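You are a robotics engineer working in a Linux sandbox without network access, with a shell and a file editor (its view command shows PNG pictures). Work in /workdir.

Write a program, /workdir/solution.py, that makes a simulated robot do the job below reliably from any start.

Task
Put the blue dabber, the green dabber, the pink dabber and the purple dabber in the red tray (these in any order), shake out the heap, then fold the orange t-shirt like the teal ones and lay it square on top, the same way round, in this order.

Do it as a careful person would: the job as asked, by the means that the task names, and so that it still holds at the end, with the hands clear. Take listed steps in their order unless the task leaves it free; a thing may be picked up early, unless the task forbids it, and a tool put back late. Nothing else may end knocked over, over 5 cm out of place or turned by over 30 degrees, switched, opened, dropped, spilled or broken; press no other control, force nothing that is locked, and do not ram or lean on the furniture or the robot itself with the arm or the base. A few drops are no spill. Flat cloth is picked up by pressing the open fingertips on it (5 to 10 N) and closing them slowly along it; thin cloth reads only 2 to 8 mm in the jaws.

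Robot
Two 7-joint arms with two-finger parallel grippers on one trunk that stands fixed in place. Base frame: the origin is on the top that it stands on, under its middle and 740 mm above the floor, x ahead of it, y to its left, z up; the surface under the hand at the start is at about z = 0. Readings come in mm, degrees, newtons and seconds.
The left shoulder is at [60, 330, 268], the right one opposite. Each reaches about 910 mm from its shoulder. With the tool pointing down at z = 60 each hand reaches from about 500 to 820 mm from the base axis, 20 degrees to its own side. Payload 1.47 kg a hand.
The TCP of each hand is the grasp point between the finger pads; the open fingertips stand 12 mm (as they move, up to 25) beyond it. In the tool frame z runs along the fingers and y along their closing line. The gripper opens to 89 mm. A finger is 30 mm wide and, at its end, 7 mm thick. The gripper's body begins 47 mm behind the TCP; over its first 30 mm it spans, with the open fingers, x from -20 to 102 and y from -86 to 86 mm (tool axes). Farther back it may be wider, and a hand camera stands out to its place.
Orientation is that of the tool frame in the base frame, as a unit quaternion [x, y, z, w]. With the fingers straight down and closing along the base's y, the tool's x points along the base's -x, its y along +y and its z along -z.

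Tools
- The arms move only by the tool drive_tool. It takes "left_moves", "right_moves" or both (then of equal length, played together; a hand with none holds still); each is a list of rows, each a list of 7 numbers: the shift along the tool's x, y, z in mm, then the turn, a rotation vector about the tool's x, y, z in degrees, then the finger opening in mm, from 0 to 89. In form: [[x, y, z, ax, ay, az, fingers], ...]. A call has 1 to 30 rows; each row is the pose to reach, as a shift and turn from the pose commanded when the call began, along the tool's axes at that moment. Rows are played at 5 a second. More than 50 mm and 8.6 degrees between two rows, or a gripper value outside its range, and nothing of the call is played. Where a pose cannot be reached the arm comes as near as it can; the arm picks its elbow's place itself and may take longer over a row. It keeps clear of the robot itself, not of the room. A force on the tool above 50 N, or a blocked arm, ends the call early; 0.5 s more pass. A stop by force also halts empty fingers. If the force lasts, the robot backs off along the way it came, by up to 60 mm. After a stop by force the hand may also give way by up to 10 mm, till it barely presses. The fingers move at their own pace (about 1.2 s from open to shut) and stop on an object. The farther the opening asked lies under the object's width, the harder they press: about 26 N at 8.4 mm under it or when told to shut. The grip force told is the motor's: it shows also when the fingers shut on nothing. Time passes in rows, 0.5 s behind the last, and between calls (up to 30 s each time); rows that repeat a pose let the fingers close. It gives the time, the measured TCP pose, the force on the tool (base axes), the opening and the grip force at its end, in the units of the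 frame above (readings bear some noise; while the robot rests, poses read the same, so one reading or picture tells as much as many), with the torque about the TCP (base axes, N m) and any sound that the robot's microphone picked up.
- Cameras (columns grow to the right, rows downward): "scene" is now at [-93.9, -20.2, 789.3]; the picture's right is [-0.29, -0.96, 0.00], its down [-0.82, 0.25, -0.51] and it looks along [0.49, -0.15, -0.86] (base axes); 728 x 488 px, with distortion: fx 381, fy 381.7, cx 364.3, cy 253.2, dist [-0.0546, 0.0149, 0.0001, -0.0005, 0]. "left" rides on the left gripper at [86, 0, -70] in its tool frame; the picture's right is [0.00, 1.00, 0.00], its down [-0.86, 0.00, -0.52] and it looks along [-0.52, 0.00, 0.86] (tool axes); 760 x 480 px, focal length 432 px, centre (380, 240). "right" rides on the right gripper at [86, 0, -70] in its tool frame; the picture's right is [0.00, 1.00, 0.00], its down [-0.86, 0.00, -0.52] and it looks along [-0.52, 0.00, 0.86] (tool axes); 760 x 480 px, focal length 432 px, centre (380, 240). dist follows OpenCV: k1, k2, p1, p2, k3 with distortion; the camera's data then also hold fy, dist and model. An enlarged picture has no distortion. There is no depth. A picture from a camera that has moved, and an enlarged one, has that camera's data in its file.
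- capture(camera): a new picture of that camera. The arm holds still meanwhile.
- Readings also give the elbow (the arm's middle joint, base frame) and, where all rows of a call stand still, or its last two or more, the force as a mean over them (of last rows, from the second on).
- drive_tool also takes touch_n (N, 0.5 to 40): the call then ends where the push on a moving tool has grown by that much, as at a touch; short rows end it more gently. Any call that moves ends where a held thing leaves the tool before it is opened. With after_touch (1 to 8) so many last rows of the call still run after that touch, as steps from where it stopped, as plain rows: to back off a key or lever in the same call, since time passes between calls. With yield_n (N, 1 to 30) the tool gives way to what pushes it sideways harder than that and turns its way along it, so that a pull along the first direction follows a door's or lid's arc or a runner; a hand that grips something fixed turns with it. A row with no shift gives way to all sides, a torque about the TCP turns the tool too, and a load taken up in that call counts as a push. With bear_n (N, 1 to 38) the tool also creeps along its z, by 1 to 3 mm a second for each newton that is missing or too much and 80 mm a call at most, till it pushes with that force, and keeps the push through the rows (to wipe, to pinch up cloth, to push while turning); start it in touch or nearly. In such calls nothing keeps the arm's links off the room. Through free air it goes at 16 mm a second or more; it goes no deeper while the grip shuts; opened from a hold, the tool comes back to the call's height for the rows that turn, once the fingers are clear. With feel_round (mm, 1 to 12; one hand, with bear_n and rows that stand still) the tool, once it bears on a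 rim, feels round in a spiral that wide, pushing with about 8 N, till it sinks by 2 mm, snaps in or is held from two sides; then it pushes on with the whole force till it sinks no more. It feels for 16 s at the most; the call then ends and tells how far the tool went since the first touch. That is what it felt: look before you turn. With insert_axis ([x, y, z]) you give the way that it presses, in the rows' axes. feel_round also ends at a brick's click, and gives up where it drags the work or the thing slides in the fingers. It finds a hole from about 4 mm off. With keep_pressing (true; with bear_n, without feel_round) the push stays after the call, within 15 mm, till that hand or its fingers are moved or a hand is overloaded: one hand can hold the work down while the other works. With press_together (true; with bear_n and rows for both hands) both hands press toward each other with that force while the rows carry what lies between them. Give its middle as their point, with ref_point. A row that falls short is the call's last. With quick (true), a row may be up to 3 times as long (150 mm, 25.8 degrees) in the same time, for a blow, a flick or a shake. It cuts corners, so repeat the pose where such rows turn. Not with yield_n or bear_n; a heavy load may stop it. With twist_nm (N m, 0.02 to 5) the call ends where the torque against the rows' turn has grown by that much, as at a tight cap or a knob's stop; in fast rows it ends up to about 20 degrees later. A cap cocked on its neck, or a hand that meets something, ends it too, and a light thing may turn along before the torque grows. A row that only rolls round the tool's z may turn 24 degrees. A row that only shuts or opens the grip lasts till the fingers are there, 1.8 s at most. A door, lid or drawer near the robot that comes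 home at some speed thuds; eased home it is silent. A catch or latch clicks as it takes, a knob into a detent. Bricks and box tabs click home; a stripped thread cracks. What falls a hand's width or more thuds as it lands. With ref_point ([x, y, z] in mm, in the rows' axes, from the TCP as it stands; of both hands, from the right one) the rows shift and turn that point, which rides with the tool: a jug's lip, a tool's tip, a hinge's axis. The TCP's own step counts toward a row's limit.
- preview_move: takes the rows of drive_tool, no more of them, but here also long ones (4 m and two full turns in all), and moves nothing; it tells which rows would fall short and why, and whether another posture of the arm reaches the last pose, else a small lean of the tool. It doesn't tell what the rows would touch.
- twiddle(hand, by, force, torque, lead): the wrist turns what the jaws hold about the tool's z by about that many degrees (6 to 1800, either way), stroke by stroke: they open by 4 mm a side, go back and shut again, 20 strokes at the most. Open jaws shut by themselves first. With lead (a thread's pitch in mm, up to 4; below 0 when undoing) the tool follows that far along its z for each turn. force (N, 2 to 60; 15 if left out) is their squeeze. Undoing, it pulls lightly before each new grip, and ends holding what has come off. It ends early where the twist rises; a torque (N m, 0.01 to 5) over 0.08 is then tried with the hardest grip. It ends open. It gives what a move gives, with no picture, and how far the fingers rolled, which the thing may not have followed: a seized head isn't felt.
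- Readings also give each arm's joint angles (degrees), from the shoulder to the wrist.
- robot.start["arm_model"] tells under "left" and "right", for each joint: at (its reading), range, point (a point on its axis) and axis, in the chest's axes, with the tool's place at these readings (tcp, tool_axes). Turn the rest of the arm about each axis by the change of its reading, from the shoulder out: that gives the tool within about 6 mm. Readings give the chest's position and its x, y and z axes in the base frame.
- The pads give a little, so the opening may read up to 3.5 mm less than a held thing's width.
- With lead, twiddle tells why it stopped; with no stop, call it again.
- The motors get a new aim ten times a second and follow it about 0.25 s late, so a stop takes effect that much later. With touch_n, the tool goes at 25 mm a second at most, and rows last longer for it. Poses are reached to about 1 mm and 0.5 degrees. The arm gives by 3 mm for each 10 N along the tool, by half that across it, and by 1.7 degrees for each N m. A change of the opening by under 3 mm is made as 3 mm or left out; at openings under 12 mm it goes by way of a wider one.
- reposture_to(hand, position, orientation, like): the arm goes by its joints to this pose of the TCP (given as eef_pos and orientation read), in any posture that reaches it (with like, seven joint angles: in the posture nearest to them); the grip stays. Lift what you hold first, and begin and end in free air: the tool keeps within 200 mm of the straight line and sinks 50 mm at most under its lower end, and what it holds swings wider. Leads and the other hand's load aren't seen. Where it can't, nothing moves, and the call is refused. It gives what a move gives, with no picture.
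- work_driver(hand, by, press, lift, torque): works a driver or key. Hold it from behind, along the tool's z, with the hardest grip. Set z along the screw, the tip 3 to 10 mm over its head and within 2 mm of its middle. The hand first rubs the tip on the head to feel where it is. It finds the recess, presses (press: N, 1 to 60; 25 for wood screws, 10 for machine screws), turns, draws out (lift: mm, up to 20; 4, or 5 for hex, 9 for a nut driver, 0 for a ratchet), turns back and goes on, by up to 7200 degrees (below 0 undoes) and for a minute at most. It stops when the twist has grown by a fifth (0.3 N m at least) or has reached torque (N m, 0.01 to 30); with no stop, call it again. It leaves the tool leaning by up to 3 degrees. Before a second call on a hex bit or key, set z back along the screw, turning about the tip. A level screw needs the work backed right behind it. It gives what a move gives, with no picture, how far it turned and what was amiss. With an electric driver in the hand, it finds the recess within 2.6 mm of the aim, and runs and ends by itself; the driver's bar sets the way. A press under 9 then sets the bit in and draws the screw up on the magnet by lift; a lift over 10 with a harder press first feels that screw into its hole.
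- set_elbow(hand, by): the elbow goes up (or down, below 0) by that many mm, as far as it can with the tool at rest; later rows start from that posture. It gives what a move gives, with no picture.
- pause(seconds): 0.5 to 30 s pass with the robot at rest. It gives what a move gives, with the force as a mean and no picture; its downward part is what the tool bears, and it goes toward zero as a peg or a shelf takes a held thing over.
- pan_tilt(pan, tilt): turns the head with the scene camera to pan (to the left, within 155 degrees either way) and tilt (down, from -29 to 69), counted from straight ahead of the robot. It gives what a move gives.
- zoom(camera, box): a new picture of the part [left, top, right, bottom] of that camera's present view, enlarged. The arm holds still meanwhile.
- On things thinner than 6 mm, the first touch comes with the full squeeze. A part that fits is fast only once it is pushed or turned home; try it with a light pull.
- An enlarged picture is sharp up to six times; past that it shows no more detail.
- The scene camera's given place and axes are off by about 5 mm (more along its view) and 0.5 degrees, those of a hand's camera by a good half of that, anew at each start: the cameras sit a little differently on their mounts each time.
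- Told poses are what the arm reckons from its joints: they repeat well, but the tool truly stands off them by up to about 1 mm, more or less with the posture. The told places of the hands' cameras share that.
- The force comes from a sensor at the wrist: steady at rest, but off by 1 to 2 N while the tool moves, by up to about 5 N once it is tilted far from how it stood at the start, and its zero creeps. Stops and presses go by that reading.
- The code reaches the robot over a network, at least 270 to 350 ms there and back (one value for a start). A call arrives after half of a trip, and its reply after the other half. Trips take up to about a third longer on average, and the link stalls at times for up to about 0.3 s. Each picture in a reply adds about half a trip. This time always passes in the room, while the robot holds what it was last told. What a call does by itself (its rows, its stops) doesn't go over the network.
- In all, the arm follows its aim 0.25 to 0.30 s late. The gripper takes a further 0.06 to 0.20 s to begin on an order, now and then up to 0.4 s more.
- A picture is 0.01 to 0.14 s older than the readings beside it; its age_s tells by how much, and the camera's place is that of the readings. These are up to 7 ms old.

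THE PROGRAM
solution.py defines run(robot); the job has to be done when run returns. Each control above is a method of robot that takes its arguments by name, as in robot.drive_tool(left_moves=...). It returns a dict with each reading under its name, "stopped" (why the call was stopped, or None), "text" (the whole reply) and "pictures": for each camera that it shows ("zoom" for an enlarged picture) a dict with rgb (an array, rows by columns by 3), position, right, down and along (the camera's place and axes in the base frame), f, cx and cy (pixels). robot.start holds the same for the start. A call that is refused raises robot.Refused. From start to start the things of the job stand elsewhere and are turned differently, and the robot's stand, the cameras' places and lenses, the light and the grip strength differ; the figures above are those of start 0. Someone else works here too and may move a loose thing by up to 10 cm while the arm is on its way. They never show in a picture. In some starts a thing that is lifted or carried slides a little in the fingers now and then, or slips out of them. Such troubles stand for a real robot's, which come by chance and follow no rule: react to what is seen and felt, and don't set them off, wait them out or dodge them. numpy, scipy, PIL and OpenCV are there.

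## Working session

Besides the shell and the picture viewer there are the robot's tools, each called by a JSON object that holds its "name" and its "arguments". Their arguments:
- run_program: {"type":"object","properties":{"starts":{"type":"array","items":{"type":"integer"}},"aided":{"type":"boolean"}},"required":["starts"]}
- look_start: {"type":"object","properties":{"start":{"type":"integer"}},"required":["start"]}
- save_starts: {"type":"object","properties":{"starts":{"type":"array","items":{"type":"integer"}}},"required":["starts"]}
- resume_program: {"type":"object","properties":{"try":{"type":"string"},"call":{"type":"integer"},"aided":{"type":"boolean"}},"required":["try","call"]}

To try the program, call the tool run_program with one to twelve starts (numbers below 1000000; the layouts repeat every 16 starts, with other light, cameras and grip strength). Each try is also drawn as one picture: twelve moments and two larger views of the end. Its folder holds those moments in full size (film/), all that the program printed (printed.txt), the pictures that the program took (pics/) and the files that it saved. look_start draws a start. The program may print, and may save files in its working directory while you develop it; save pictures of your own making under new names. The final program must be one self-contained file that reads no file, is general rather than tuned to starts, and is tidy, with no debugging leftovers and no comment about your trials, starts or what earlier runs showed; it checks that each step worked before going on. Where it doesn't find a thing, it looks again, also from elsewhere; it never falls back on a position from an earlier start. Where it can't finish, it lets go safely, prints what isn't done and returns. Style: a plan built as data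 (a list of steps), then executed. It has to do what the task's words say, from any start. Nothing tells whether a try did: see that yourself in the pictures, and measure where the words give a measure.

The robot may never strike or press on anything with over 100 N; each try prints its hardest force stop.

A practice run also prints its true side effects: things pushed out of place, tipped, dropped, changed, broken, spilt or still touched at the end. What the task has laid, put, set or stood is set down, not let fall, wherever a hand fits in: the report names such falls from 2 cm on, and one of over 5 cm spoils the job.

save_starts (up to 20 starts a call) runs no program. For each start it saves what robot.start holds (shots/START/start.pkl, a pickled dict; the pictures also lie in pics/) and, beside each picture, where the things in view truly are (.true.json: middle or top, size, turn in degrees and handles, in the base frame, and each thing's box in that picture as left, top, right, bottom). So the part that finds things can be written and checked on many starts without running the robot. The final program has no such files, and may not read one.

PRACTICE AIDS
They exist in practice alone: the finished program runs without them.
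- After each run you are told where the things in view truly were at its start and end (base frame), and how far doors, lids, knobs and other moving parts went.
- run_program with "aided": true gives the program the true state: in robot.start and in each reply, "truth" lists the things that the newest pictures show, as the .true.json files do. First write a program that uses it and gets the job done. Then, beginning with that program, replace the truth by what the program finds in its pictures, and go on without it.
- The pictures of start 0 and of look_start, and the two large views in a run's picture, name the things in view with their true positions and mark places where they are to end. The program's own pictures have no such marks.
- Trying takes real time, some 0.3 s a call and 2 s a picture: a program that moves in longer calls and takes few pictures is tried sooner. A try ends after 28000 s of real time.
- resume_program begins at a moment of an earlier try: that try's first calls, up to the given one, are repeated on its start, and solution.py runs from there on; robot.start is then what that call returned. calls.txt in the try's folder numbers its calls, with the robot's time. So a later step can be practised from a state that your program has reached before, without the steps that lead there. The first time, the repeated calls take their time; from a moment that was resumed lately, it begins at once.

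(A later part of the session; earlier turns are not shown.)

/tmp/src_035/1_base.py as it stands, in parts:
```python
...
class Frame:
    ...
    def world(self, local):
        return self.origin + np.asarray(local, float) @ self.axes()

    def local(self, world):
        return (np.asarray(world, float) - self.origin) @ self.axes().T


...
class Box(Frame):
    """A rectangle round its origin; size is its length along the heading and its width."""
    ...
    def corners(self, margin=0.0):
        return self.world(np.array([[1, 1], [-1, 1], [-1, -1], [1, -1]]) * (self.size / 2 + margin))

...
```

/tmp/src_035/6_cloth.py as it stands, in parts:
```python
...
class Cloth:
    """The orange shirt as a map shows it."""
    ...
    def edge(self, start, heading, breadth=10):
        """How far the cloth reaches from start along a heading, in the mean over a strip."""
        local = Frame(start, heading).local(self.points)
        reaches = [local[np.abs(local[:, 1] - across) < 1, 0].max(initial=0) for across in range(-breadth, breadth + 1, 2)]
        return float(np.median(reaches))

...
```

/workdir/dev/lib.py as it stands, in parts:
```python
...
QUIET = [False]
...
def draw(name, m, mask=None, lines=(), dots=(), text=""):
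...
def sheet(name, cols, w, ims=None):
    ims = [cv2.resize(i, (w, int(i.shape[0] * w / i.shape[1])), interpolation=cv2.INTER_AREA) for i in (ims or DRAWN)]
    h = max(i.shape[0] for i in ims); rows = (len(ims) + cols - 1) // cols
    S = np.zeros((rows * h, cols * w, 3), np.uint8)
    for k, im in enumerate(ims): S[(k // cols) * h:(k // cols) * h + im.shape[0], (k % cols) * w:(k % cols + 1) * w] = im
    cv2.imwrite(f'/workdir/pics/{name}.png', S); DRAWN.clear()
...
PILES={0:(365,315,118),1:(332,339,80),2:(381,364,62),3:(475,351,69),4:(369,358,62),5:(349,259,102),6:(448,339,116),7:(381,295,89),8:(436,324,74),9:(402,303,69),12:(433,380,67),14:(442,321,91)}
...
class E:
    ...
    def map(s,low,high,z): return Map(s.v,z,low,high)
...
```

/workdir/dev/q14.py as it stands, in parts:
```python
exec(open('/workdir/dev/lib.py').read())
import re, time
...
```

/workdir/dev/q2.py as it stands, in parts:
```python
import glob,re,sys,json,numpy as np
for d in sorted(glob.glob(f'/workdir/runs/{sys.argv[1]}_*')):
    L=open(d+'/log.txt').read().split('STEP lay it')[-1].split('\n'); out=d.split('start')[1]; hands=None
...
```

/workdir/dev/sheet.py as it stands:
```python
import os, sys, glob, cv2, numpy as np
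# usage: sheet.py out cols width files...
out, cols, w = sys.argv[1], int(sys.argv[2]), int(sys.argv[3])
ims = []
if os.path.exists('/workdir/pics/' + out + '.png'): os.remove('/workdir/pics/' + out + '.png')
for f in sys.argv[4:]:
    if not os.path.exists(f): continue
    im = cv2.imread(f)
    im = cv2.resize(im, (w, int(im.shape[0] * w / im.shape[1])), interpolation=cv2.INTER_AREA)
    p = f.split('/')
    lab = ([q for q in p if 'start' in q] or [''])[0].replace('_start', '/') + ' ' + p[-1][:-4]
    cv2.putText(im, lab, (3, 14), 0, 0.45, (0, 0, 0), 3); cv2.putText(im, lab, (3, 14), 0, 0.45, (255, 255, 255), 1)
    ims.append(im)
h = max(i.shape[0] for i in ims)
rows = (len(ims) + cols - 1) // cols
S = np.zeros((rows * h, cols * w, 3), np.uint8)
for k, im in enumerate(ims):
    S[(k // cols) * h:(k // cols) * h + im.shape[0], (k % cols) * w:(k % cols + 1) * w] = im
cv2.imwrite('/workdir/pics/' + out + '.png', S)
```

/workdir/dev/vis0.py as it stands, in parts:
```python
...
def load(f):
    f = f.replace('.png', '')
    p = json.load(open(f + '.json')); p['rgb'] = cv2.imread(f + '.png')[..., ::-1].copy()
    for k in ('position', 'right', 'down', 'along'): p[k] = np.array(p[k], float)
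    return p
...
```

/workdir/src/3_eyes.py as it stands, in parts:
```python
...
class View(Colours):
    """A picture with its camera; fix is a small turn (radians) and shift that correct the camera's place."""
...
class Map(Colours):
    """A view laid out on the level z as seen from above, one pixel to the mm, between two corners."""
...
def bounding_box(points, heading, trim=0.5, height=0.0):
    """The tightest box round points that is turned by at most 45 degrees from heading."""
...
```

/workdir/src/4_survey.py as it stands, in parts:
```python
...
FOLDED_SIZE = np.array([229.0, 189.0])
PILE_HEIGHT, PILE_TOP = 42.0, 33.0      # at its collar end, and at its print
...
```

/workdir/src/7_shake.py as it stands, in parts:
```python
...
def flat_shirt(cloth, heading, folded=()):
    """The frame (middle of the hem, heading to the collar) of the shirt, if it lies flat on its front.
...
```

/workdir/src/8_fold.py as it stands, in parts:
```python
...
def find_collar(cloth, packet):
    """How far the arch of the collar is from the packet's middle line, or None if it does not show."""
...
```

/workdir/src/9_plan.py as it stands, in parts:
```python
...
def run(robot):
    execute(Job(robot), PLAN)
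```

{"name": "run_program", "arguments": {"starts": [2000,30001,41010,52003,63012,74005,85014,96007,107016,118009,129020,140014]}}

```text
start 2000: the program ran to its end; ended at 355 s after 191 calls; force stops 0; side effects: none; picture: runs/036_start2000/film.png
truly, at the start (base frame, mm): dabber middle [461.0, -480.0, 31.0], turned -93.0 degrees; red tray top [264.0, -322.0, 4.0], turned 93.0 degrees; dabber middle [465.0, -400.0, 31.0], turned -93.0 degrees; dabber middle [389.0, -476.0, 31.0], turned -93.0 degrees; dabber middle [393.0, -396.0, 31.0], turned -93.0 degrees; orange t-shirt middle [305.0, -37.0, 33.0], its own corners (two of the hem, then the upper outer ends) [[231.0, -35.0, 2.0], [295.0, -30.0, 2.0], [346.0, -134.0, 1.0], [248.0, 41.0, 1.0]], the middle of its top edge [394.0, -54.0, 2.0], 20% lying open; white palette middle [427.0, -438.0, 5.0], turned 87.0 degrees; red tray middle [264.0, -322.0, 15.0], turned 93.0 degrees
truly, at the end (base frame, mm): dabber middle [235.0, -289.0, 31.0], turned -59.0 degrees; red tray top [264.0, -322.0, 4.0], turned 93.0 degrees; dabber middle [236.0, -363.0, 31.0], turned -93.0 degrees; dabber middle [294.0, -287.0, 31.0], turned -56.0 degrees; dabber middle [296.0, -360.0, 31.0], turned -88.0 degrees; orange t-shirt middle [372.0, 321.0, 56.0], its own corners (two of the hem, then the upper outer ends) [[324.0, 238.0, 43.0], [268.0, 331.0, 55.0], [308.0, 302.0, 64.0], [344.0, 315.0, 55.0]], the middle of its top edge [270.0, 257.0, 43.0], 29% lying open; folded teal t-shirt middle [365.0, 316.0, 31.0], turned 118.0 degrees; white palette middle [427.0, -438.0, 5.0], turned 87.0 degrees; folded teal t-shirt middle [359.0, 311.0, 10.0], turned 116.0 degrees; red tray middle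 [264.0, -322.0, 15.0], turned 93.0 degrees
Done.

start 30001: the program ran to its end; ended at 356 s after 193 calls; force stops 0; side effects: none; picture: runs/036_start30001/film.png
truly, at the start (base frame, mm): dabber middle [399.0, -312.0, 31.0], turned 99.0 degrees; red tray top [269.0, -328.0, 4.0], turned 93.0 degrees; dabber middle [412.0, -391.0, 31.0], turned 99.0 degrees; dabber middle [470.0, -301.0, 31.0], turned 99.0 degrees; dabber middle [483.0, -380.0, 31.0], turned 99.0 degrees; orange t-shirt middle [295.0, -3.0, 33.0], its own corners (two of the hem, then the upper outer ends) [[369.0, -5.0, 2.0], [305.0, -10.0, 2.0], [254.0, 94.0, 1.0], [352.0, -81.0, 1.0]], the middle of its top edge [206.0, 14.0, 2.0], 20% lying open; red tray middle [269.0, -328.0, 15.0], turned 93.0 degrees; white palette middle [441.0, -346.0, 5.0], turned -81.0 degrees; grey shirt tray middle [95.0, -562.0, 43.0], turned 88.0 degrees
truly, at the end (base frame, mm): dabber middle [239.0, -294.0, 31.0], turned 108.0 degrees; red tray top [269.0, -328.0, 4.0], turned 93.0 degrees; dabber middle [242.0, -368.0, 31.0], turned 98.0 degrees; dabber middle [297.0, -292.0, 31.0], turned 106.0 degrees; dabber middle [302.0, -363.0, 31.0], turned 99.0 degrees; orange t-shirt middle [350.0, 338.0, 55.0], its own corners (two of the hem, then the upper outer ends) [[232.0, 315.0, 48.0], [250.0, 385.0, 54.0], [317.0, 367.0, 63.0], [334.0, 387.0, 55.0]], the middle of its top edge [236.0, 360.0, 46.0], 27% lying open; folded teal t-shirt middle [332.0, 339.0, 31.0], turned 80.0 degrees; white palette middle [441.0, -346.0, 5.0], turned -81.0 degrees; folded teal t-shirt middle [322.0, 342.0, 10.0], turned 78.0 degrees; red tray middle [269.0, -328.0, 15.0], turned 93.0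 degrees
Done.

start 41010: the program ran to its end; ended at 446 s after 236 calls; force stops 0; side effects: none; picture: runs/036_start41010/film.png
truly, at the start (base frame, mm): dabber middle [411.0, -395.0, 31.0], turned 112.0 degrees; red tray top [241.0, -291.0, 4.0], turned 114.0 degrees; dabber middle [441.0, -470.0, 31.0], turned 112.0 degrees; dabber middle [478.0, -369.0, 31.0], turned 112.0 degrees; dabber middle [507.0, -443.0, 31.0], turned 112.0 degrees; orange t-shirt middle [305.0, 13.0, 33.0], its own corners (two of the hem, then the upper outer ends) [[231.0, 15.0, 2.0], [295.0, 20.0, 2.0], [346.0, -84.0, 1.0], [248.0, 91.0, 1.0]], the middle of its top edge [394.0, -4.0, 2.0], 20% lying open; white palette middle [459.0, -419.0, 5.0], turned -68.0 degrees; grey shirt tray middle [136.0, -561.0, 43.0], turned 89.0 degrees; red tray middle [241.0, -291.0, 15.0], turned 114.0 degrees
truly, at the end (base frame, mm): dabber middle [199.0, -267.0, 31.0], turned 147.0 degrees; red tray top [241.0, -291.0, 4.0], turned 114.0 degrees; dabber middle [231.0, -333.0, 31.0], turned 131.0 degrees; dabber middle [255.0, -244.0, 31.0], turned 141.0 degrees; dabber middle [283.0, -312.0, 31.0], turned 131.0 degrees; orange t-shirt middle [388.0, 360.0, 56.0], its own corners (two of the hem, then the upper outer ends) [[290.0, 365.0, 46.0], [319.0, 438.0, 48.0], [350.0, 354.0, 64.0], [344.0, 397.0, 54.0]], the middle of its top edge [285.0, 413.0, 43.0], 27% lying open; folded teal t-shirt middle [381.0, 364.0, 31.0], turned 62.0 degrees; folded teal t-shirt middle [372.0, 360.0, 10.0], turned 60.0 degrees; white palette middle [459.0, -419.0, 5.0], turned -68.0 degrees; red tray middle [241.0, -291.0, 15.0], turned 114.0 degrees; grey shirt tray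 middle [136.0, -561.0, 43.0], turned 89.0 degrees
Done.

start 52003: the program ran to its end; ended at 372 s after 191 calls; force stops 0; side effects: none; picture: runs/036_start52003/film.png
truly, at the start (base frame, mm): dabber middle [572.0, -489.0, 31.0], turned -117.0 degrees; red tray top [303.0, -338.0, 4.0], turned 107.0 degrees; dabber middle [608.0, -418.0, 31.0], turned -117.0 degrees; dabber middle [508.0, -457.0, 31.0], turned -117.0 degrees; dabber middle [544.0, -385.0, 31.0], turned -117.0 degrees; orange t-shirt middle [405.0, -37.0, 33.0], its own corners (two of the hem, then the upper outer ends) [[331.0, -35.0, 2.0], [395.0, -30.0, 2.0], [446.0, -134.0, 1.0], [348.0, 41.0, 1.0]], the middle of its top edge [494.0, -54.0, 2.0], 20% lying open; red tray middle [303.0, -338.0, 15.0], turned 107.0 degrees; grey shirt tray middle [220.0, -600.0, 43.0], turned 88.0 degrees; white palette middle [558.0, -437.0, 5.0], turned 63.0 degrees
truly, at the end (base frame, mm): dabber middle [266.0, -315.0, 31.0], turned -95.0 degrees; red tray top [303.0, -338.0, 4.0], turned 107.0 degrees; dabber middle [285.0, -386.0, 31.0], turned -121.0 degrees; dabber middle [324.0, -298.0, 31.0], turned -93.0 degrees; dabber middle [344.0, -368.0, 31.0], turned -118.0 degrees; orange t-shirt middle [479.0, 353.0, 55.0], its own corners (two of the hem, then the upper outer ends) [[377.0, 345.0, 43.0], [397.0, 430.0, 45.0], [428.0, 358.0, 68.0], [466.0, 403.0, 52.0]], the middle of its top edge [372.0, 398.0, 43.0], 28% lying open; folded teal t-shirt middle [475.0, 351.0, 31.0], turned 69.0 degrees; folded teal t-shirt middle [466.0, 348.0, 10.0], turned 66.0 degrees; red tray middle [303.0, -338.0, 15.0], turned 107.0 degrees; white palette middle [558.0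, -437.0, 5.0], turned 63.0 degrees; grey shirt tray middle [220.0, -600.0, 43.0], turned 88.0 degrees
Done.

start 63012: the program ran to its end; ended at 787 s after 406 calls; force stops 0; side effects: none; picture: runs/036_start63012/film.png
truly, at the start (base frame, mm): dabber middle [547.0, -382.0, 31.0], turned -95.0 degrees; red tray top [313.0, -269.0, 4.0], turned 80.0 degrees; dabber middle [554.0, -302.0, 31.0], turned -95.0 degrees; dabber middle [475.0, -375.0, 31.0], turned -95.0 degrees; dabber middle [483.0, -295.0, 31.0], turned -95.0 degrees; orange t-shirt middle [345.0, -3.0, 33.0], its own corners (two of the hem, then the upper outer ends) [[419.0, -5.0, 2.0], [355.0, -10.0, 2.0], [304.0, 94.0, 1.0], [402.0, -81.0, 1.0]], the middle of its top edge [256.0, 14.0, 2.0], 20% lying open; red tray middle [313.0, -269.0, 15.0], turned 80.0 degrees; white palette middle [515.0, -339.0, 5.0], turned 85.0 degrees; grey shirt tray middle [118.0, -557.0, 43.0], turned 87.0 degrees
truly, at the end (base frame, mm): dabber middle [274.0, -299.0, 31.0], turned -80.0 degrees; red tray top [313.0, -269.0, 4.0], turned 80.0 degrees; dabber middle [289.0, -229.0, 31.0], turned -74.0 degrees; dabber middle [333.0, -308.0, 31.0], turned -85.0 degrees; dabber middle [347.0, -238.0, 31.0], turned -82.0 degrees; orange t-shirt middle [376.0, 353.0, 55.0], its own corners (two of the hem, then the upper outer ends) [[268.0, 348.0, 49.0], [324.0, 438.0, 60.0], [327.0, 360.0, 52.0], [359.0, 402.0, 56.0]], the middle of its top edge [277.0, 404.0, 44.0], 28% lying open; folded teal t-shirt middle [369.0, 358.0, 31.0], turned 62.0 degrees; folded teal t-shirt middle [361.0, 354.0, 10.0], turned 59.0 degrees; white palette middle [515.0, -339.0, 5.0], turned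 85.0 degrees; red tray middle [313.0, -269.0, 15.0], turned 80.0 degrees
fold in the right side: the shirt does not lie straight and flat
Done.

start 74005: the program ran to its end; ended at 353 s after 197 calls; force stops 0; side effects: none; picture: runs/036_start74005/film.png
truly, at the start (base frame, mm): dabber middle [403.0, -346.0, 31.0], turned 157.0 degrees; red tray top [249.0, -317.0, 4.0], turned 88.0 degrees; dabber middle [477.0, -377.0, 31.0], turned 157.0 degrees; dabber middle [431.0, -279.0, 31.0], turned 157.0 degrees; dabber middle [505.0, -311.0, 31.0], turned 157.0 degrees; orange t-shirt middle [295.0, -53.0, 33.0], its own corners (two of the hem, then the upper outer ends) [[369.0, -55.0, 2.0], [305.0, -60.0, 2.0], [254.0, 44.0, 1.0], [352.0, -131.0, 1.0]], the middle of its top edge [206.0, -36.0, 2.0], 20% lying open; white palette middle [454.0, -328.0, 5.0], turned -23.0 degrees; red tray middle [249.0, -317.0, 15.0], turned 88.0 degrees; folded teal t-shirt middle [349.0, 259.0, 31.0], turned 102.0 degrees; folded teal t-shirt middle [338.0, 247.0, 10.0], turned 100.0 degrees; grey shirt tray middle [64.0, -611.0, 43.0], turned 87.0 degrees
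truly, at the end (base frame, mm): dabber middle [217.0, -353.0, 31.0], turned 151.0 degrees; red tray top [249.0, -317.0, 4.0], turned 88.0 degrees; dabber middle [220.0, -280.0, 31.0], turned -179.0 degrees; dabber middle [277.0, -355.0, 31.0], turned 142.0 degrees; dabber middle [280.0, -282.0, 31.0], turned 167.0 degrees; orange t-shirt middle [359.0, 257.0, 55.0], its own corners (two of the hem, then the upper outer ends) [[270.0, 196.0, 53.0], [243.0, 286.0, 48.0], [335.0, 210.0, 67.0], [323.0, 272.0, 46.0]], the middle of its top edge [251.0, 235.0, 48.0], 28% lying open; white palette middle [454.0, -328.0, 5.0], turned -23.0 degrees; folded teal t-shirt middle [349.0, 259.0, 31.0], turned 102.0 degrees; folded teal t-shirt middle [338.0, 247.0, 10.0], turned 100.0 degrees; red tray middle [249.0, -317.0, 15.0], turned 88.0 degrees
Done.

start 85014: the program ran to its end; ended at 352 s after 193 calls; force stops 0; side effects: none; picture: runs/036_start85014/film.png
truly, at the start (base frame, mm): dabber middle [543.0, -245.0, 31.0], turned 59.0 degrees; red tray top [314.0, -367.0, 4.0], turned 97.0 degrees; dabber middle [503.0, -314.0, 31.0], turned 59.0 degrees; dabber middle [605.0, -282.0, 31.0], turned 59.0 degrees; dabber middle [564.0, -351.0, 31.0], turned 59.0 degrees; orange t-shirt middle [395.0, -53.0, 33.0], its own corners (two of the hem, then the upper outer ends) [[469.0, -55.0, 2.0], [405.0, -60.0, 2.0], [354.0, 44.0, 1.0], [452.0, -131.0, 1.0]], the middle of its top edge [306.0, -36.0, 2.0], 20% lying open; grey shirt tray middle [206.0, -610.0, 43.0], turned 89.0 degrees; red tray middle [314.0, -367.0, 15.0], turned 97.0 degrees; white palette middle [554.0, -298.0, 5.0], turned -121.0 degrees
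truly, at the end (base frame, mm): dabber middle [279.0, -334.0, 31.0], turned 49.0 degrees; red tray top [314.0, -367.0, 4.0], turned 97.0 degrees; dabber middle [287.0, -406.0, 31.0], turned 39.0 degrees; dabber middle [339.0, -327.0, 31.0], turned 54.0 degrees; dabber middle [348.0, -399.0, 31.0], turned 48.0 degrees; orange t-shirt middle [461.0, 346.0, 56.0], its own corners (two of the hem, then the upper outer ends) [[392.0, 249.0, 43.0], [354.0, 352.0, 52.0], [435.0, 313.0, 74.0], [420.0, 346.0, 54.0]], the middle of its top edge [351.0, 306.0, 43.0], 29% lying open; folded teal t-shirt middle [449.0, 339.0, 31.0], turned 116.0 degrees; folded teal t-shirt middle [441.0, 334.0, 10.0], turned 113.0 degrees; red tray middle [314.0, -367.0, 15.0], turned 97.0 degrees; white palette middle [554.0, -298.0, 5.0], turned -121.0 degrees; grey shirt tray middle [206.0, -610.0, 43.0], turned 89.0 degrees
Done.

start 96007: the program ran to its end; ended at 358 s after 191 calls; force stops 0; side effects: none; picture: runs/036_start96007/film.png
truly, at the start (base frame, mm): dabber middle [543.0, -319.0, 31.0], turned -74.0 degrees; red tray top [259.0, -260.0, 4.0], turned 62.0 degrees; dabber middle [521.0, -242.0, 31.0], turned -74.0 degrees; dabber middle [474.0, -339.0, 31.0], turned -74.0 degrees; dabber middle [452.0, -262.0, 31.0], turned -74.0 degrees; orange t-shirt middle [355.0, 13.0, 33.0], its own corners (two of the hem, then the upper outer ends) [[281.0, 15.0, 2.0], [345.0, 20.0, 2.0], [396.0, -84.0, 1.0], [298.0, 91.0, 1.0]], the middle of its top edge [444.0, -4.0, 2.0], 20% lying open; white palette middle [497.0, -290.0, 5.0], turned 106.0 degrees; red tray middle [259.0, -260.0, 15.0], turned 62.0 degrees; folded teal t-shirt middle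 [381.0, 295.0, 31.0], turned 89.0 degrees; folded teal t-shirt middle [371.0, 294.0, 10.0], turned 86.0 degrees; grey shirt tray middle [127.0, -553.0, 43.0], turned 89.0 degrees
truly, at the end (base frame, mm): dabber middle [216.0, -277.0, 31.0], turned -57.0 degrees; red tray top [259.0, -260.0, 4.0], turned 62.0 degrees; dabber middle [269.0, -306.0, 31.0], turned -78.0 degrees; dabber middle [250.0, -212.0, 31.0], turned -41.0 degrees; dabber middle [303.0, -240.0, 31.0], turned -63.0 degrees; orange t-shirt middle [390.0, 290.0, 55.0], its own corners (two of the hem, then the upper outer ends) [[287.0, 254.0, 54.0], [285.0, 337.0, 54.0], [355.0, 298.0, 49.0], [359.0, 236.0, 54.0]], the middle of its top edge [277.0, 286.0, 52.0], 26% lying open; folded teal t-shirt middle [381.0, 295.0, 31.0], turned 89.0 degrees; folded teal t-shirt middle [371.0, 294.0, 10.0], turned 86.0 degrees; white palette middle [497.0, -290.0, 5.0], turned 106.0 degrees; red tray middle [259.0, -260.0, 15.0], turned 62.0 degrees; grey shirt tray middle [127.0, -553.0, 43.0], turned 89.0 degrees
Done.

start 107016: the program ran to its end; ended at 364 s after 193 calls; force stops 0; side effects: none; picture: runs/036_start107016/film.png
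truly, at the start (base frame, mm): dabber middle [543.0, -341.0, 31.0], turned -80.0 degrees; red tray top [240.0, -292.0, 4.0], turned 118.0 degrees; dabber middle [529.0, -263.0, 31.0], turned -80.0 degrees; dabber middle [472.0, -354.0, 31.0], turned -80.0 degrees; dabber middle [458.0, -275.0, 31.0], turned -80.0 degrees; orange t-shirt middle [345.0, -3.0, 33.0], its own corners (two of the hem, then the upper outer ends) [[419.0, -5.0, 2.0], [355.0, -10.0, 2.0], [304.0, 94.0, 1.0], [402.0, -81.0, 1.0]], the middle of its top edge [256.0, 14.0, 2.0], 20% lying open; white palette middle [500.0, -308.0, 5.0], turned 100.0 degrees; red tray middle [240.0, -292.0, 15.0], turned 118.0 degrees; grey shirt tray middle [160.0, -560.0, 43.0], turned 92.0 degrees
truly, at the end (base frame, mm): dabber middle [195.0, -272.0, 31.0], turned -56.0 degrees; red tray top [241.0, -292.0, 4.0], turned 118.0 degrees; dabber middle [229.0, -336.0, 31.0], turned -90.0 degrees; dabber middle [248.0, -243.0, 31.0], turned -52.0 degrees; dabber middle [282.0, -307.0, 31.0], turned -82.0 degrees; orange t-shirt middle [448.0, 321.0, 56.0], its own corners (two of the hem, then the upper outer ends) [[358.0, 321.0, 43.0], [366.0, 391.0, 50.0], [421.0, 296.0, 58.0], [449.0, 367.0, 57.0]], the middle of its top edge [333.0, 354.0, 43.0], 27% lying open; folded teal t-shirt middle [436.0, 324.0, 31.0], turned 74.0 degrees; folded teal t-shirt middle [426.0, 323.0, 10.0], turned 72.0 degrees; white palette middle [501.0, -308.0, 5.0], turned 100.0 degrees; red tray middle [241.0, -292.0, 15.0], turned 118.0 degrees; grey shirt tray middle [160.0, -560.0, 43.0], turned 92.0 degrees
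Done.

start 118009: the program ran to its end; ended at 362 s after 191 calls; force stops 0; side effects: none; picture: runs/036_start118009/film.png
truly, at the start (base frame, mm): dabber middle [550.0, -425.0, 31.0], turned -91.0 degrees; red tray top [312.0, -340.0, 4.0], turned 85.0 degrees; dabber middle [552.0, -345.0, 31.0], turned -91.0 degrees; dabber middle [478.0, -424.0, 31.0], turned -91.0 degrees; dabber middle [480.0, -344.0, 31.0], turned -91.0 degrees; orange t-shirt middle [355.0, -37.0, 33.0], its own corners (two of the hem, then the upper outer ends) [[281.0, -35.0, 2.0], [345.0, -30.0, 2.0], [396.0, -134.0, 1.0], [298.0, 41.0, 1.0]], the middle of its top edge [444.0, -54.0, 2.0], 20% lying open; white palette middle [515.0, -384.0, 5.0], turned 89.0 degrees; red tray middle [312.0, -340.0, 15.0], turned 85.0 degrees; folded teal t-shirt middle [402.0, 303.0, 31.0], turned 69.0 degrees; grey shirt tray middle [135.0, -608.0, 43.0], turned 89.0 degrees; folded teal t-shirt middle [393.0, 300.0, 10.0], turned 66.0 degrees
truly, at the end (base frame, mm): dabber middle [279.0, -376.0, 31.0], turned -91.0 degrees; red tray top [312.0, -340.0, 4.0], turned 85.0 degrees; dabber middle [287.0, -303.0, 31.0], turned -82.0 degrees; dabber middle [337.0, -380.0, 31.0], turned -89.0 degrees; dabber middle [345.0, -309.0, 31.0], turned -84.0 degrees; orange t-shirt middle [412.0, 301.0, 57.0], its own corners (two of the hem, then the upper outer ends) [[305.0, 266.0, 46.0], [372.0, 363.0, 69.0], [361.0, 330.0, 64.0], [388.0, 337.0, 50.0]], the middle of its top edge [304.0, 338.0, 43.0], 28% lying open; folded teal t-shirt middle [402.0, 303.0, 31.0], turned 69.0 degrees; folded teal t-shirt middle [393.0, 300.0, 10.0], turned 66.0 degrees; white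 palette middle [515.0, -384.0, 5.0], turned 89.0 degrees; red tray middle [312.0, -340.0, 15.0], turned 85.0 degrees
Done.

start 129020: the program ran to its end; ended at 356 s after 191 calls; force stops 0; side effects: none; picture: runs/036_start129020/film.png
truly, at the start (base frame, mm): dabber middle [553.0, -432.0, 31.0], turned -82.0 degrees; red tray top [321.0, -320.0, 4.0], turned 84.0 degrees; dabber middle [542.0, -353.0, 31.0], turned -82.0 degrees; dabber middle [482.0, -442.0, 31.0], turned -82.0 degrees; dabber middle [471.0, -363.0, 31.0], turned -82.0 degrees; orange t-shirt middle [355.0, 13.0, 33.0], its own corners (two of the hem, then the upper outer ends) [[281.0, 15.0, 2.0], [345.0, 20.0, 2.0], [396.0, -84.0, 1.0], [298.0, 91.0, 1.0]], the middle of its top edge [444.0, -4.0, 2.0], 20% lying open; grey shirt tray middle [137.0, -559.0, 43.0], turned 91.0 degrees; white palette middle [512.0, -398.0, 5.0], turned 98.0 degrees; red tray middle [321.0, -320.0, 15.0], turned 84.0 degrees
truly, at the end (base frame, mm): dabber middle [287.0, -350.0, 31.0], turned -76.0 degrees; red tray top [321.0, -320.0, 4.0], turned 84.0 degrees; dabber middle [295.0, -279.0, 31.0], turned -68.0 degrees; dabber middle [346.0, -357.0, 31.0], turned -73.0 degrees; dabber middle [356.0, -283.0, 31.0], turned -69.0 degrees; orange t-shirt middle [441.0, 376.0, 55.0], its own corners (two of the hem, then the upper outer ends) [[328.0, 366.0, 47.0], [366.0, 468.0, 52.0], [411.0, 366.0, 56.0], [433.0, 417.0, 51.0]], the middle of its top edge [332.0, 416.0, 44.0], 27% lying open; folded teal t-shirt middle [433.0, 380.0, 31.0], turned 67.0 degrees; folded teal t-shirt middle [424.0, 376.0, 10.0], turned 65.0 degrees; white palette middle [512.0, -398.0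, 5.0], turned 98.0 degrees; red tray middle [321.0, -320.0, 15.0], turned 84.0 degrees; grey shirt tray middle [137.0, -559.0, 43.0], turned 91.0 degrees
Done.

start 140014: the program ran to its end; ended at 379 s after 195 calls; force stops 0; side effects: none; picture: runs/036_start140014/film.png
truly, at the start (base frame, mm): dabber middle [541.0, -356.0, 31.0], turned 69.0 degrees; red tray top [299.0, -248.0, 4.0], turned 88.0 degrees; dabber middle [513.0, -431.0, 31.0], turned 69.0 degrees; dabber middle [609.0, -382.0, 31.0], turned 69.0 degrees; dabber middle [581.0, -457.0, 31.0], turned 69.0 degrees; orange t-shirt middle [395.0, -3.0, 33.0], its own corners (two of the hem, then the upper outer ends) [[469.0, -5.0, 2.0], [405.0, -10.0, 2.0], [354.0, 94.0, 1.0], [452.0, -81.0, 1.0]], the middle of its top edge [306.0, 14.0, 2.0], 20% lying open; red tray middle [299.0, -248.0, 15.0], turned 88.0 degrees; grey shirt tray middle [189.0, -550.0, 43.0], turned 90.0 degrees; white palette middle [561.0, -407.0, 5.0], turned -111.0 degrees
truly, at the end (base frame, mm): dabber middle [274.0, -284.0, 31.0], turned 85.0 degrees; red tray top [299.0, -248.0, 4.0], turned 88.0 degrees; dabber middle [265.0, -208.0, 31.0], turned 112.0 degrees; dabber middle [324.0, -280.0, 31.0], turned 85.0 degrees; dabber middle [325.0, -208.0, 31.0], turned 107.0 degrees; orange t-shirt middle [450.0, 313.0, 55.0], its own corners (two of the hem, then the upper outer ends) [[359.0, 252.0, 45.0], [351.0, 362.0, 47.0], [414.0, 283.0, 65.0], [421.0, 354.0, 49.0]], the middle of its top edge [331.0, 294.0, 43.0], 28% lying open; folded teal t-shirt middle [442.0, 321.0, 31.0], turned 91.0 degrees; folded teal t-shirt middle [432.0, 318.0, 10.0], turned 88.0 degrees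; white palette middle [561.0, -407.0, 5.0], turned -111.0 degrees; red tray middle [299.0, -248.0, 15.0], turned 88.0 degrees; grey shirt tray middle [189.0, -550.0, 43.0], turned 90.0 degrees
Done.
```

```bash
cd /workdir; cp -r src /tmp/src_036; ls runs/036_start2000/pics | tail -8; ls runs/036_start2000/film; cat > dev/judge.py <<'EOF'
# judge.py RUN : top views of the piles from the program's last hand picture, with the TRUE teal outline; argv[2:] = start:x,y,turn overrides
exec(open('/workdir/dev/lib.py').read())
QUIET[0] = True
PILES.update({10:None,11:None,13:None,15:None})
for l in open('/workdir/dev/piles.txt'):
    k, *v = map(int, l.split()); PILES[k] = v
for d in sorted(glob.glob(f'/workdir/runs/{sys.argv[1]}_*'), key=lambda d: int(d.split('start')[-1])):
    n = int(d.split('start')[-1]); x, y, t = PILES[n % 16]
    pile = Box(np.array([x, y], float), t - 90, FOLDED_SIZE)
    f = sorted(glob.glob(d + '/pics/*_left.png'), key=lambda f: int(os.path.basename(f).split('_')[0]))[-1]
    try:
        c = Cloth(Map(View(load(f)), PILE_HEIGHT + 12, pile.origin - 190, pile.origin + 190))
    except Exception as e: print(n, e); continue
    p = bounding_box(c.points, pile.heading, 0.1); L = pile.local(c.points)
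    sides = np.array([[c.edge(p.world([a, 0]), p.heading + turn, 2) for a in range(-80, 81, 10)] for turn in (90, -90)])
    e = np.r_[-L.min(0) - FOLDED_SIZE / 2, L.max(0) - FOLDED_SIZE / 2]
    print(str(n).ljust(7), 'size', p.size.round().astype(int), 'turn', round(p.heading - pile.heading, 1), 'edges near/right/far/left', e.round().astype(int), 'out', int((sides.max(1) - np.median(sides, 1)).max()), 'collar', find_collar(c, p))
    draw('', c.map, None, [pile.corners()], text=str(n))
sheet('a', 6, 300)
EOF
grep -h "^    pile" runs/035_start138/log.txt | head -1; grep -h "^    pile" runs/035_start139/log.txt | head -1;  grep -h "^    pile" runs/035_start141/log.txt | head -1;  grep -h "^    pile" runs/034_start127/log.txt | head -1; : > dev/piles.txt; python3 dev/judge.py 036
```

```text
216_zoom.json
216_zoom.png
223_left.json
223_left.png
226_zoom.json
226_zoom.png
227_zoom.json
227_zoom.png
00_0s.png
01_15s.png
02_36s.png
03_54s.png
04_77s.png
05_101s.png
06_125s.png
07_157s.png
08_196s.png
09_232s.png
10_295s.png
11_355s.png
    pile [405.2 333.3] 7.609036636352528 40.50847743838823
    pile [489.2 364.4] -6.321286010742142 41.11871427846947
    pile [463.6 312.6] 1.5581516742706185 40.42018920297779
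    pile [440.8 258.9] -15.120968627929642 42.20998151529486
2000    size [223 202] turn 2.2 edges near/right/far/left [ 4  9 -3  7] out 14 collar -4
30001   size [223 184] turn 4.8 edges near/right/far/left [-5 -1  4  2] out 2 collar 18
41010   size [220 191] turn 2.5 edges near/right/far/left [ 5  7 -6  2] out 2 collar 0
52003   size [217 195] turn 1.5 edges near/right/far/left [  7   0 -12   9] out 8 collar 8
63012   size [219 197] turn 0.5 edges near/right/far/left [  7  12 -11  -2] out 2 collar -8
74005   size [221 192] turn 0.5 edges near/right/far/left [ 5  5 -7  0] out 4 collar 4
85014   size [224 206] turn -0.8 edges near/right/far/left [-6  7  7 13] out 4 collar 14
96007   size [224 187] turn 1.5 edges near/right/far/left [ 2  4  0 -3] out 3 collar -10
107016  size [226 189] turn -1.2 edges near/right/far/left [ 3  1 -2  5] out 3 collar -2
118009  size [218 198] turn -0.2 edges near/right/far/left [-3  4 -1  8] out 5 collar -12
129020  size [220 193] turn 2.5 edges near/right/far/left [ 2 14 -2 -5] out 5 collar 6
140014  size [220 196] turn 5.5 edges near/right/far/left [ 8 13 -2 -4] out 5 collar -6
```

View /workdir/pics/a.png

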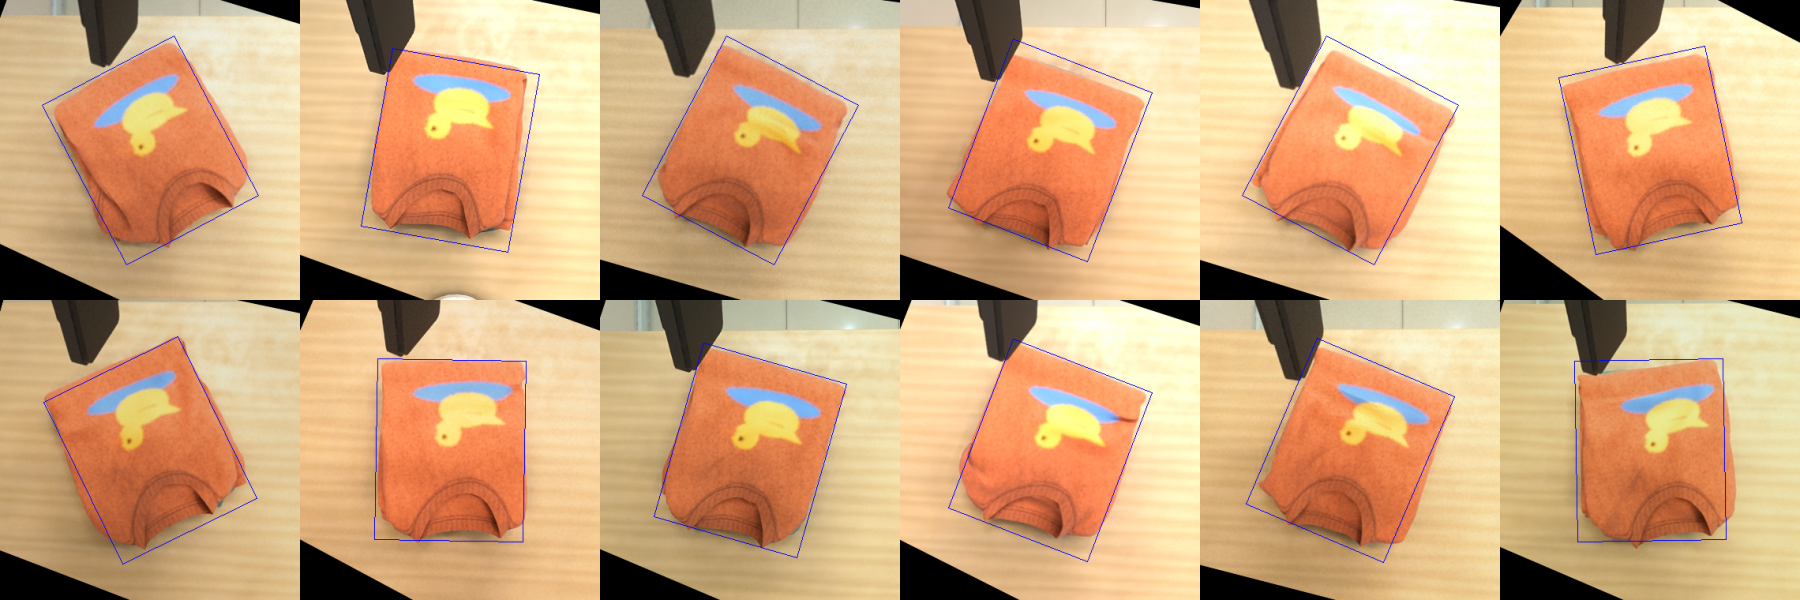

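```bash
cd /workdir; python3 -c "
import cv2; im=cv2.imread('runs/036_start2000/film.png'); print(im.shape, cv2.imread('runs/036_start2000/film/11_355s.png').shape)"
```

```text
(1000, 1280, 3) (400, 640, 3)
```

View /workdir/runs/036_start2000/film.png

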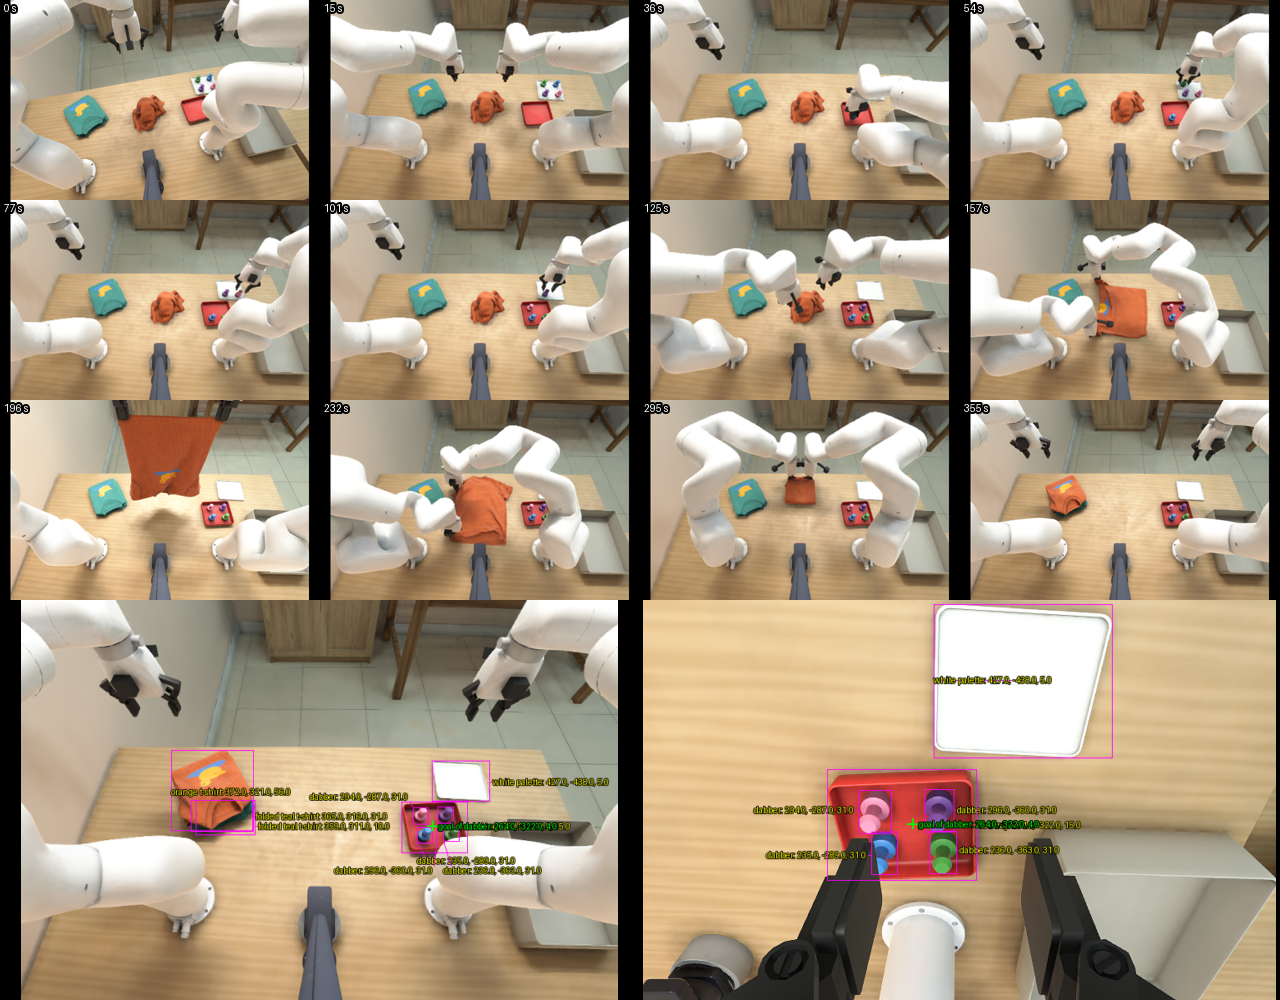

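```bash
cd /workdir; cat > dev/views.py <<'EOF'
# views.py RUN... : the program's looks at the shirt (the wide middle zoom after each survey)
import sys, glob, json, os, subprocess, numpy as np
out = []
for r in sys.argv[1:]:
    fs = sorted(glob.glob(f'/workdir/runs/{r}/pics/*_zoom.json'), key=lambda f: int(os.path.basename(f).split('_')[0]))
    J = [json.load(open(f)) for f in fs]
    key = [(round(j['f']), *np.round(j['along'], 2)) for j in J]
    mid = [k for k in key if abs(k[2]) < 0.12 and k[0] < 1400]
    best = max(set(mid), key=mid.count)
    import cv2
    for f, k in zip(fs, key):
        im = cv2.imread(f[:-5] + '.png'); h, w = im.shape[:2]
        if k == best and (im[h // 8:h // 2, w // 4:3 * w // 4].max(-1) < 60).mean() < 0.002: out.append(f[:-5] + '.png')
subprocess.run(['python3', '/workdir/dev/sheet.py', 'a', '6', '300', *out])
EOF
python3 dev/views.py 036_start63012 036_start41010
```

```text
(no output)
```

View /workdir/pics/a.png

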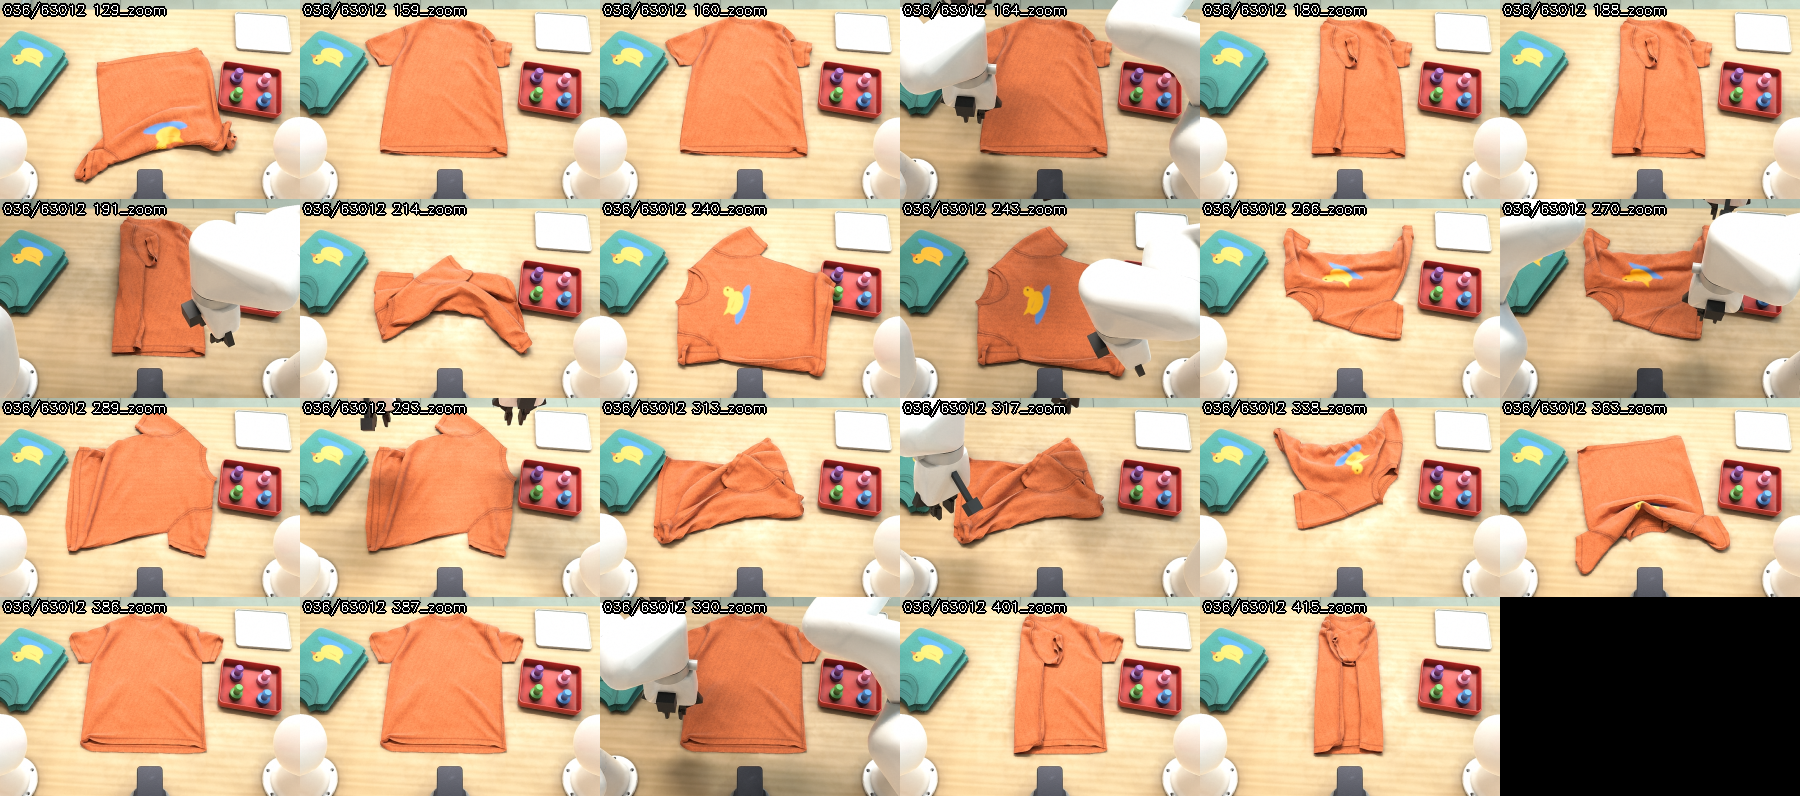

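```bash
cd /workdir; cat > /tmp/q.py <<'EOF'
exec(open('/workdir/dev/lib.py').read())
for n in (159, 180, 386, 401):
    v = View(load(f'/workdir/runs/036_start63012/pics/{n}_zoom.png'))
    c = Cloth(Map(v, 4, np.array([30., -340]), np.array([650., 340]))); print(n, bool(flat_shirt(c, 0, (1,) if n in (180, 401) else ())))
EOF
python3 /tmp/q.py; python3 - <<'EOF'
import glob,re,numpy as np
R={0:[],1:[],2:[]}
for f in sorted(glob.glob('/workdir/runs/03[2-5]*/log.txt')):
    L=open(f).read().split('\n'); st=None
    for l in L:
        if 'STEP' in l: st={'fold in the left side':0,'fold in the right side':1,'fold the shirt in half':2}.get(l.split('STEP ')[1])
        if 'flat?' in l and st is not None:
            g=[np.array(x.split(),float) for x in re.findall(r'\[([^\]]*)\]',l)]
            w=g[1]-(316,244,172)[st]
            R[st].append((w.min(),w.max(),g[2].min(),g[2].max(),abs(int(l.split('hem ')[1].split()[0])), g[3].max() if len(g[3]) else 0)); st=None
np.set_printoptions(linewidth=200)
for k,v in R.items():
    v=np.array(v); print(k,len(v))
    for i,n in enumerate(['wmin','wmax','tmin','tmax','hem','beyond']):
        s=np.sort(v[:,i]*(-1 if 'min' in n else 1))[::-1]; print('  ',n,s[:10].round().astype(int),'median',round(np.median(s)))
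EOF
```

```text
    flat? [136.5  11. ] -1.6 hem -3 widths [315.1 311.  309.1 304.1] top [ 6.5 -3.8  3.9  8.2  3.8] beyond []
159 True
    flat? [135.5   8. ] -2.2 hem -1 widths [232.  230.2 226.5 224.2] top [-0.2 -7.1  1.8  0.7] beyond [-2.1]
180 True
    flat? [137.5  10.4] -1.8 hem 1 widths [311.8 310.8 310.8 311.2] top [-0.  -0.5  3.7  5.   0.5] beyond []
386 True
    flat? [135.    4.9] -1.1 hem 4 widths [230.1 231.3 232.3 233.1] top [1.1 0.1 5.1 8.1] beyond [-5.9]
401 True
0 70
   wmin [23 23 20 19 19 18 16 15 11 11] median 6
   wmax [4 2 2 2 2 1 1 1 0 0] median -3
   tmin [23 22 22 18 16 15 14 14 13 12] median 5
   tmax [19 18 17 16 15 15 14 14 14 14] median 9
   hem [16 14 13 12  9  9  9  8  8  7] median 3
   beyond [0 0 0 0 0 0 0 0 0 0] median 0
1 71
   wmin [22 21 18 17 16 16 15 15 13 12] median 6
   wmax [14 13 12 12 12 11 10 10  9  8] median -2
   tmin [26 18 16 16 14 14 14 12 12 11] median 4
   tmax [18 14 13 12 12 12 10 10  9  9] median 7
   hem [19 18 12 10  9  9  9  8  8  8] median 2
   beyond [34  5  4  4  4  4  4  3  3  3] median -1
2 73
   wmin [20 13 11 10  7  7  7  7  7  7] median 2
   wmax [24 18 16 16 16 15 14 13 12 12] median 4
   tmin [26 24 16 16 15 14 13 12 12 11] median 6
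   tmax [14 13 13 13 13 12 12 11 10 10] median 6
   hem [18 14 10  8  8  7  7  6  6  6] median 2
   beyond [21  9  8  8  7  7  6  6  6  6] median 3
```

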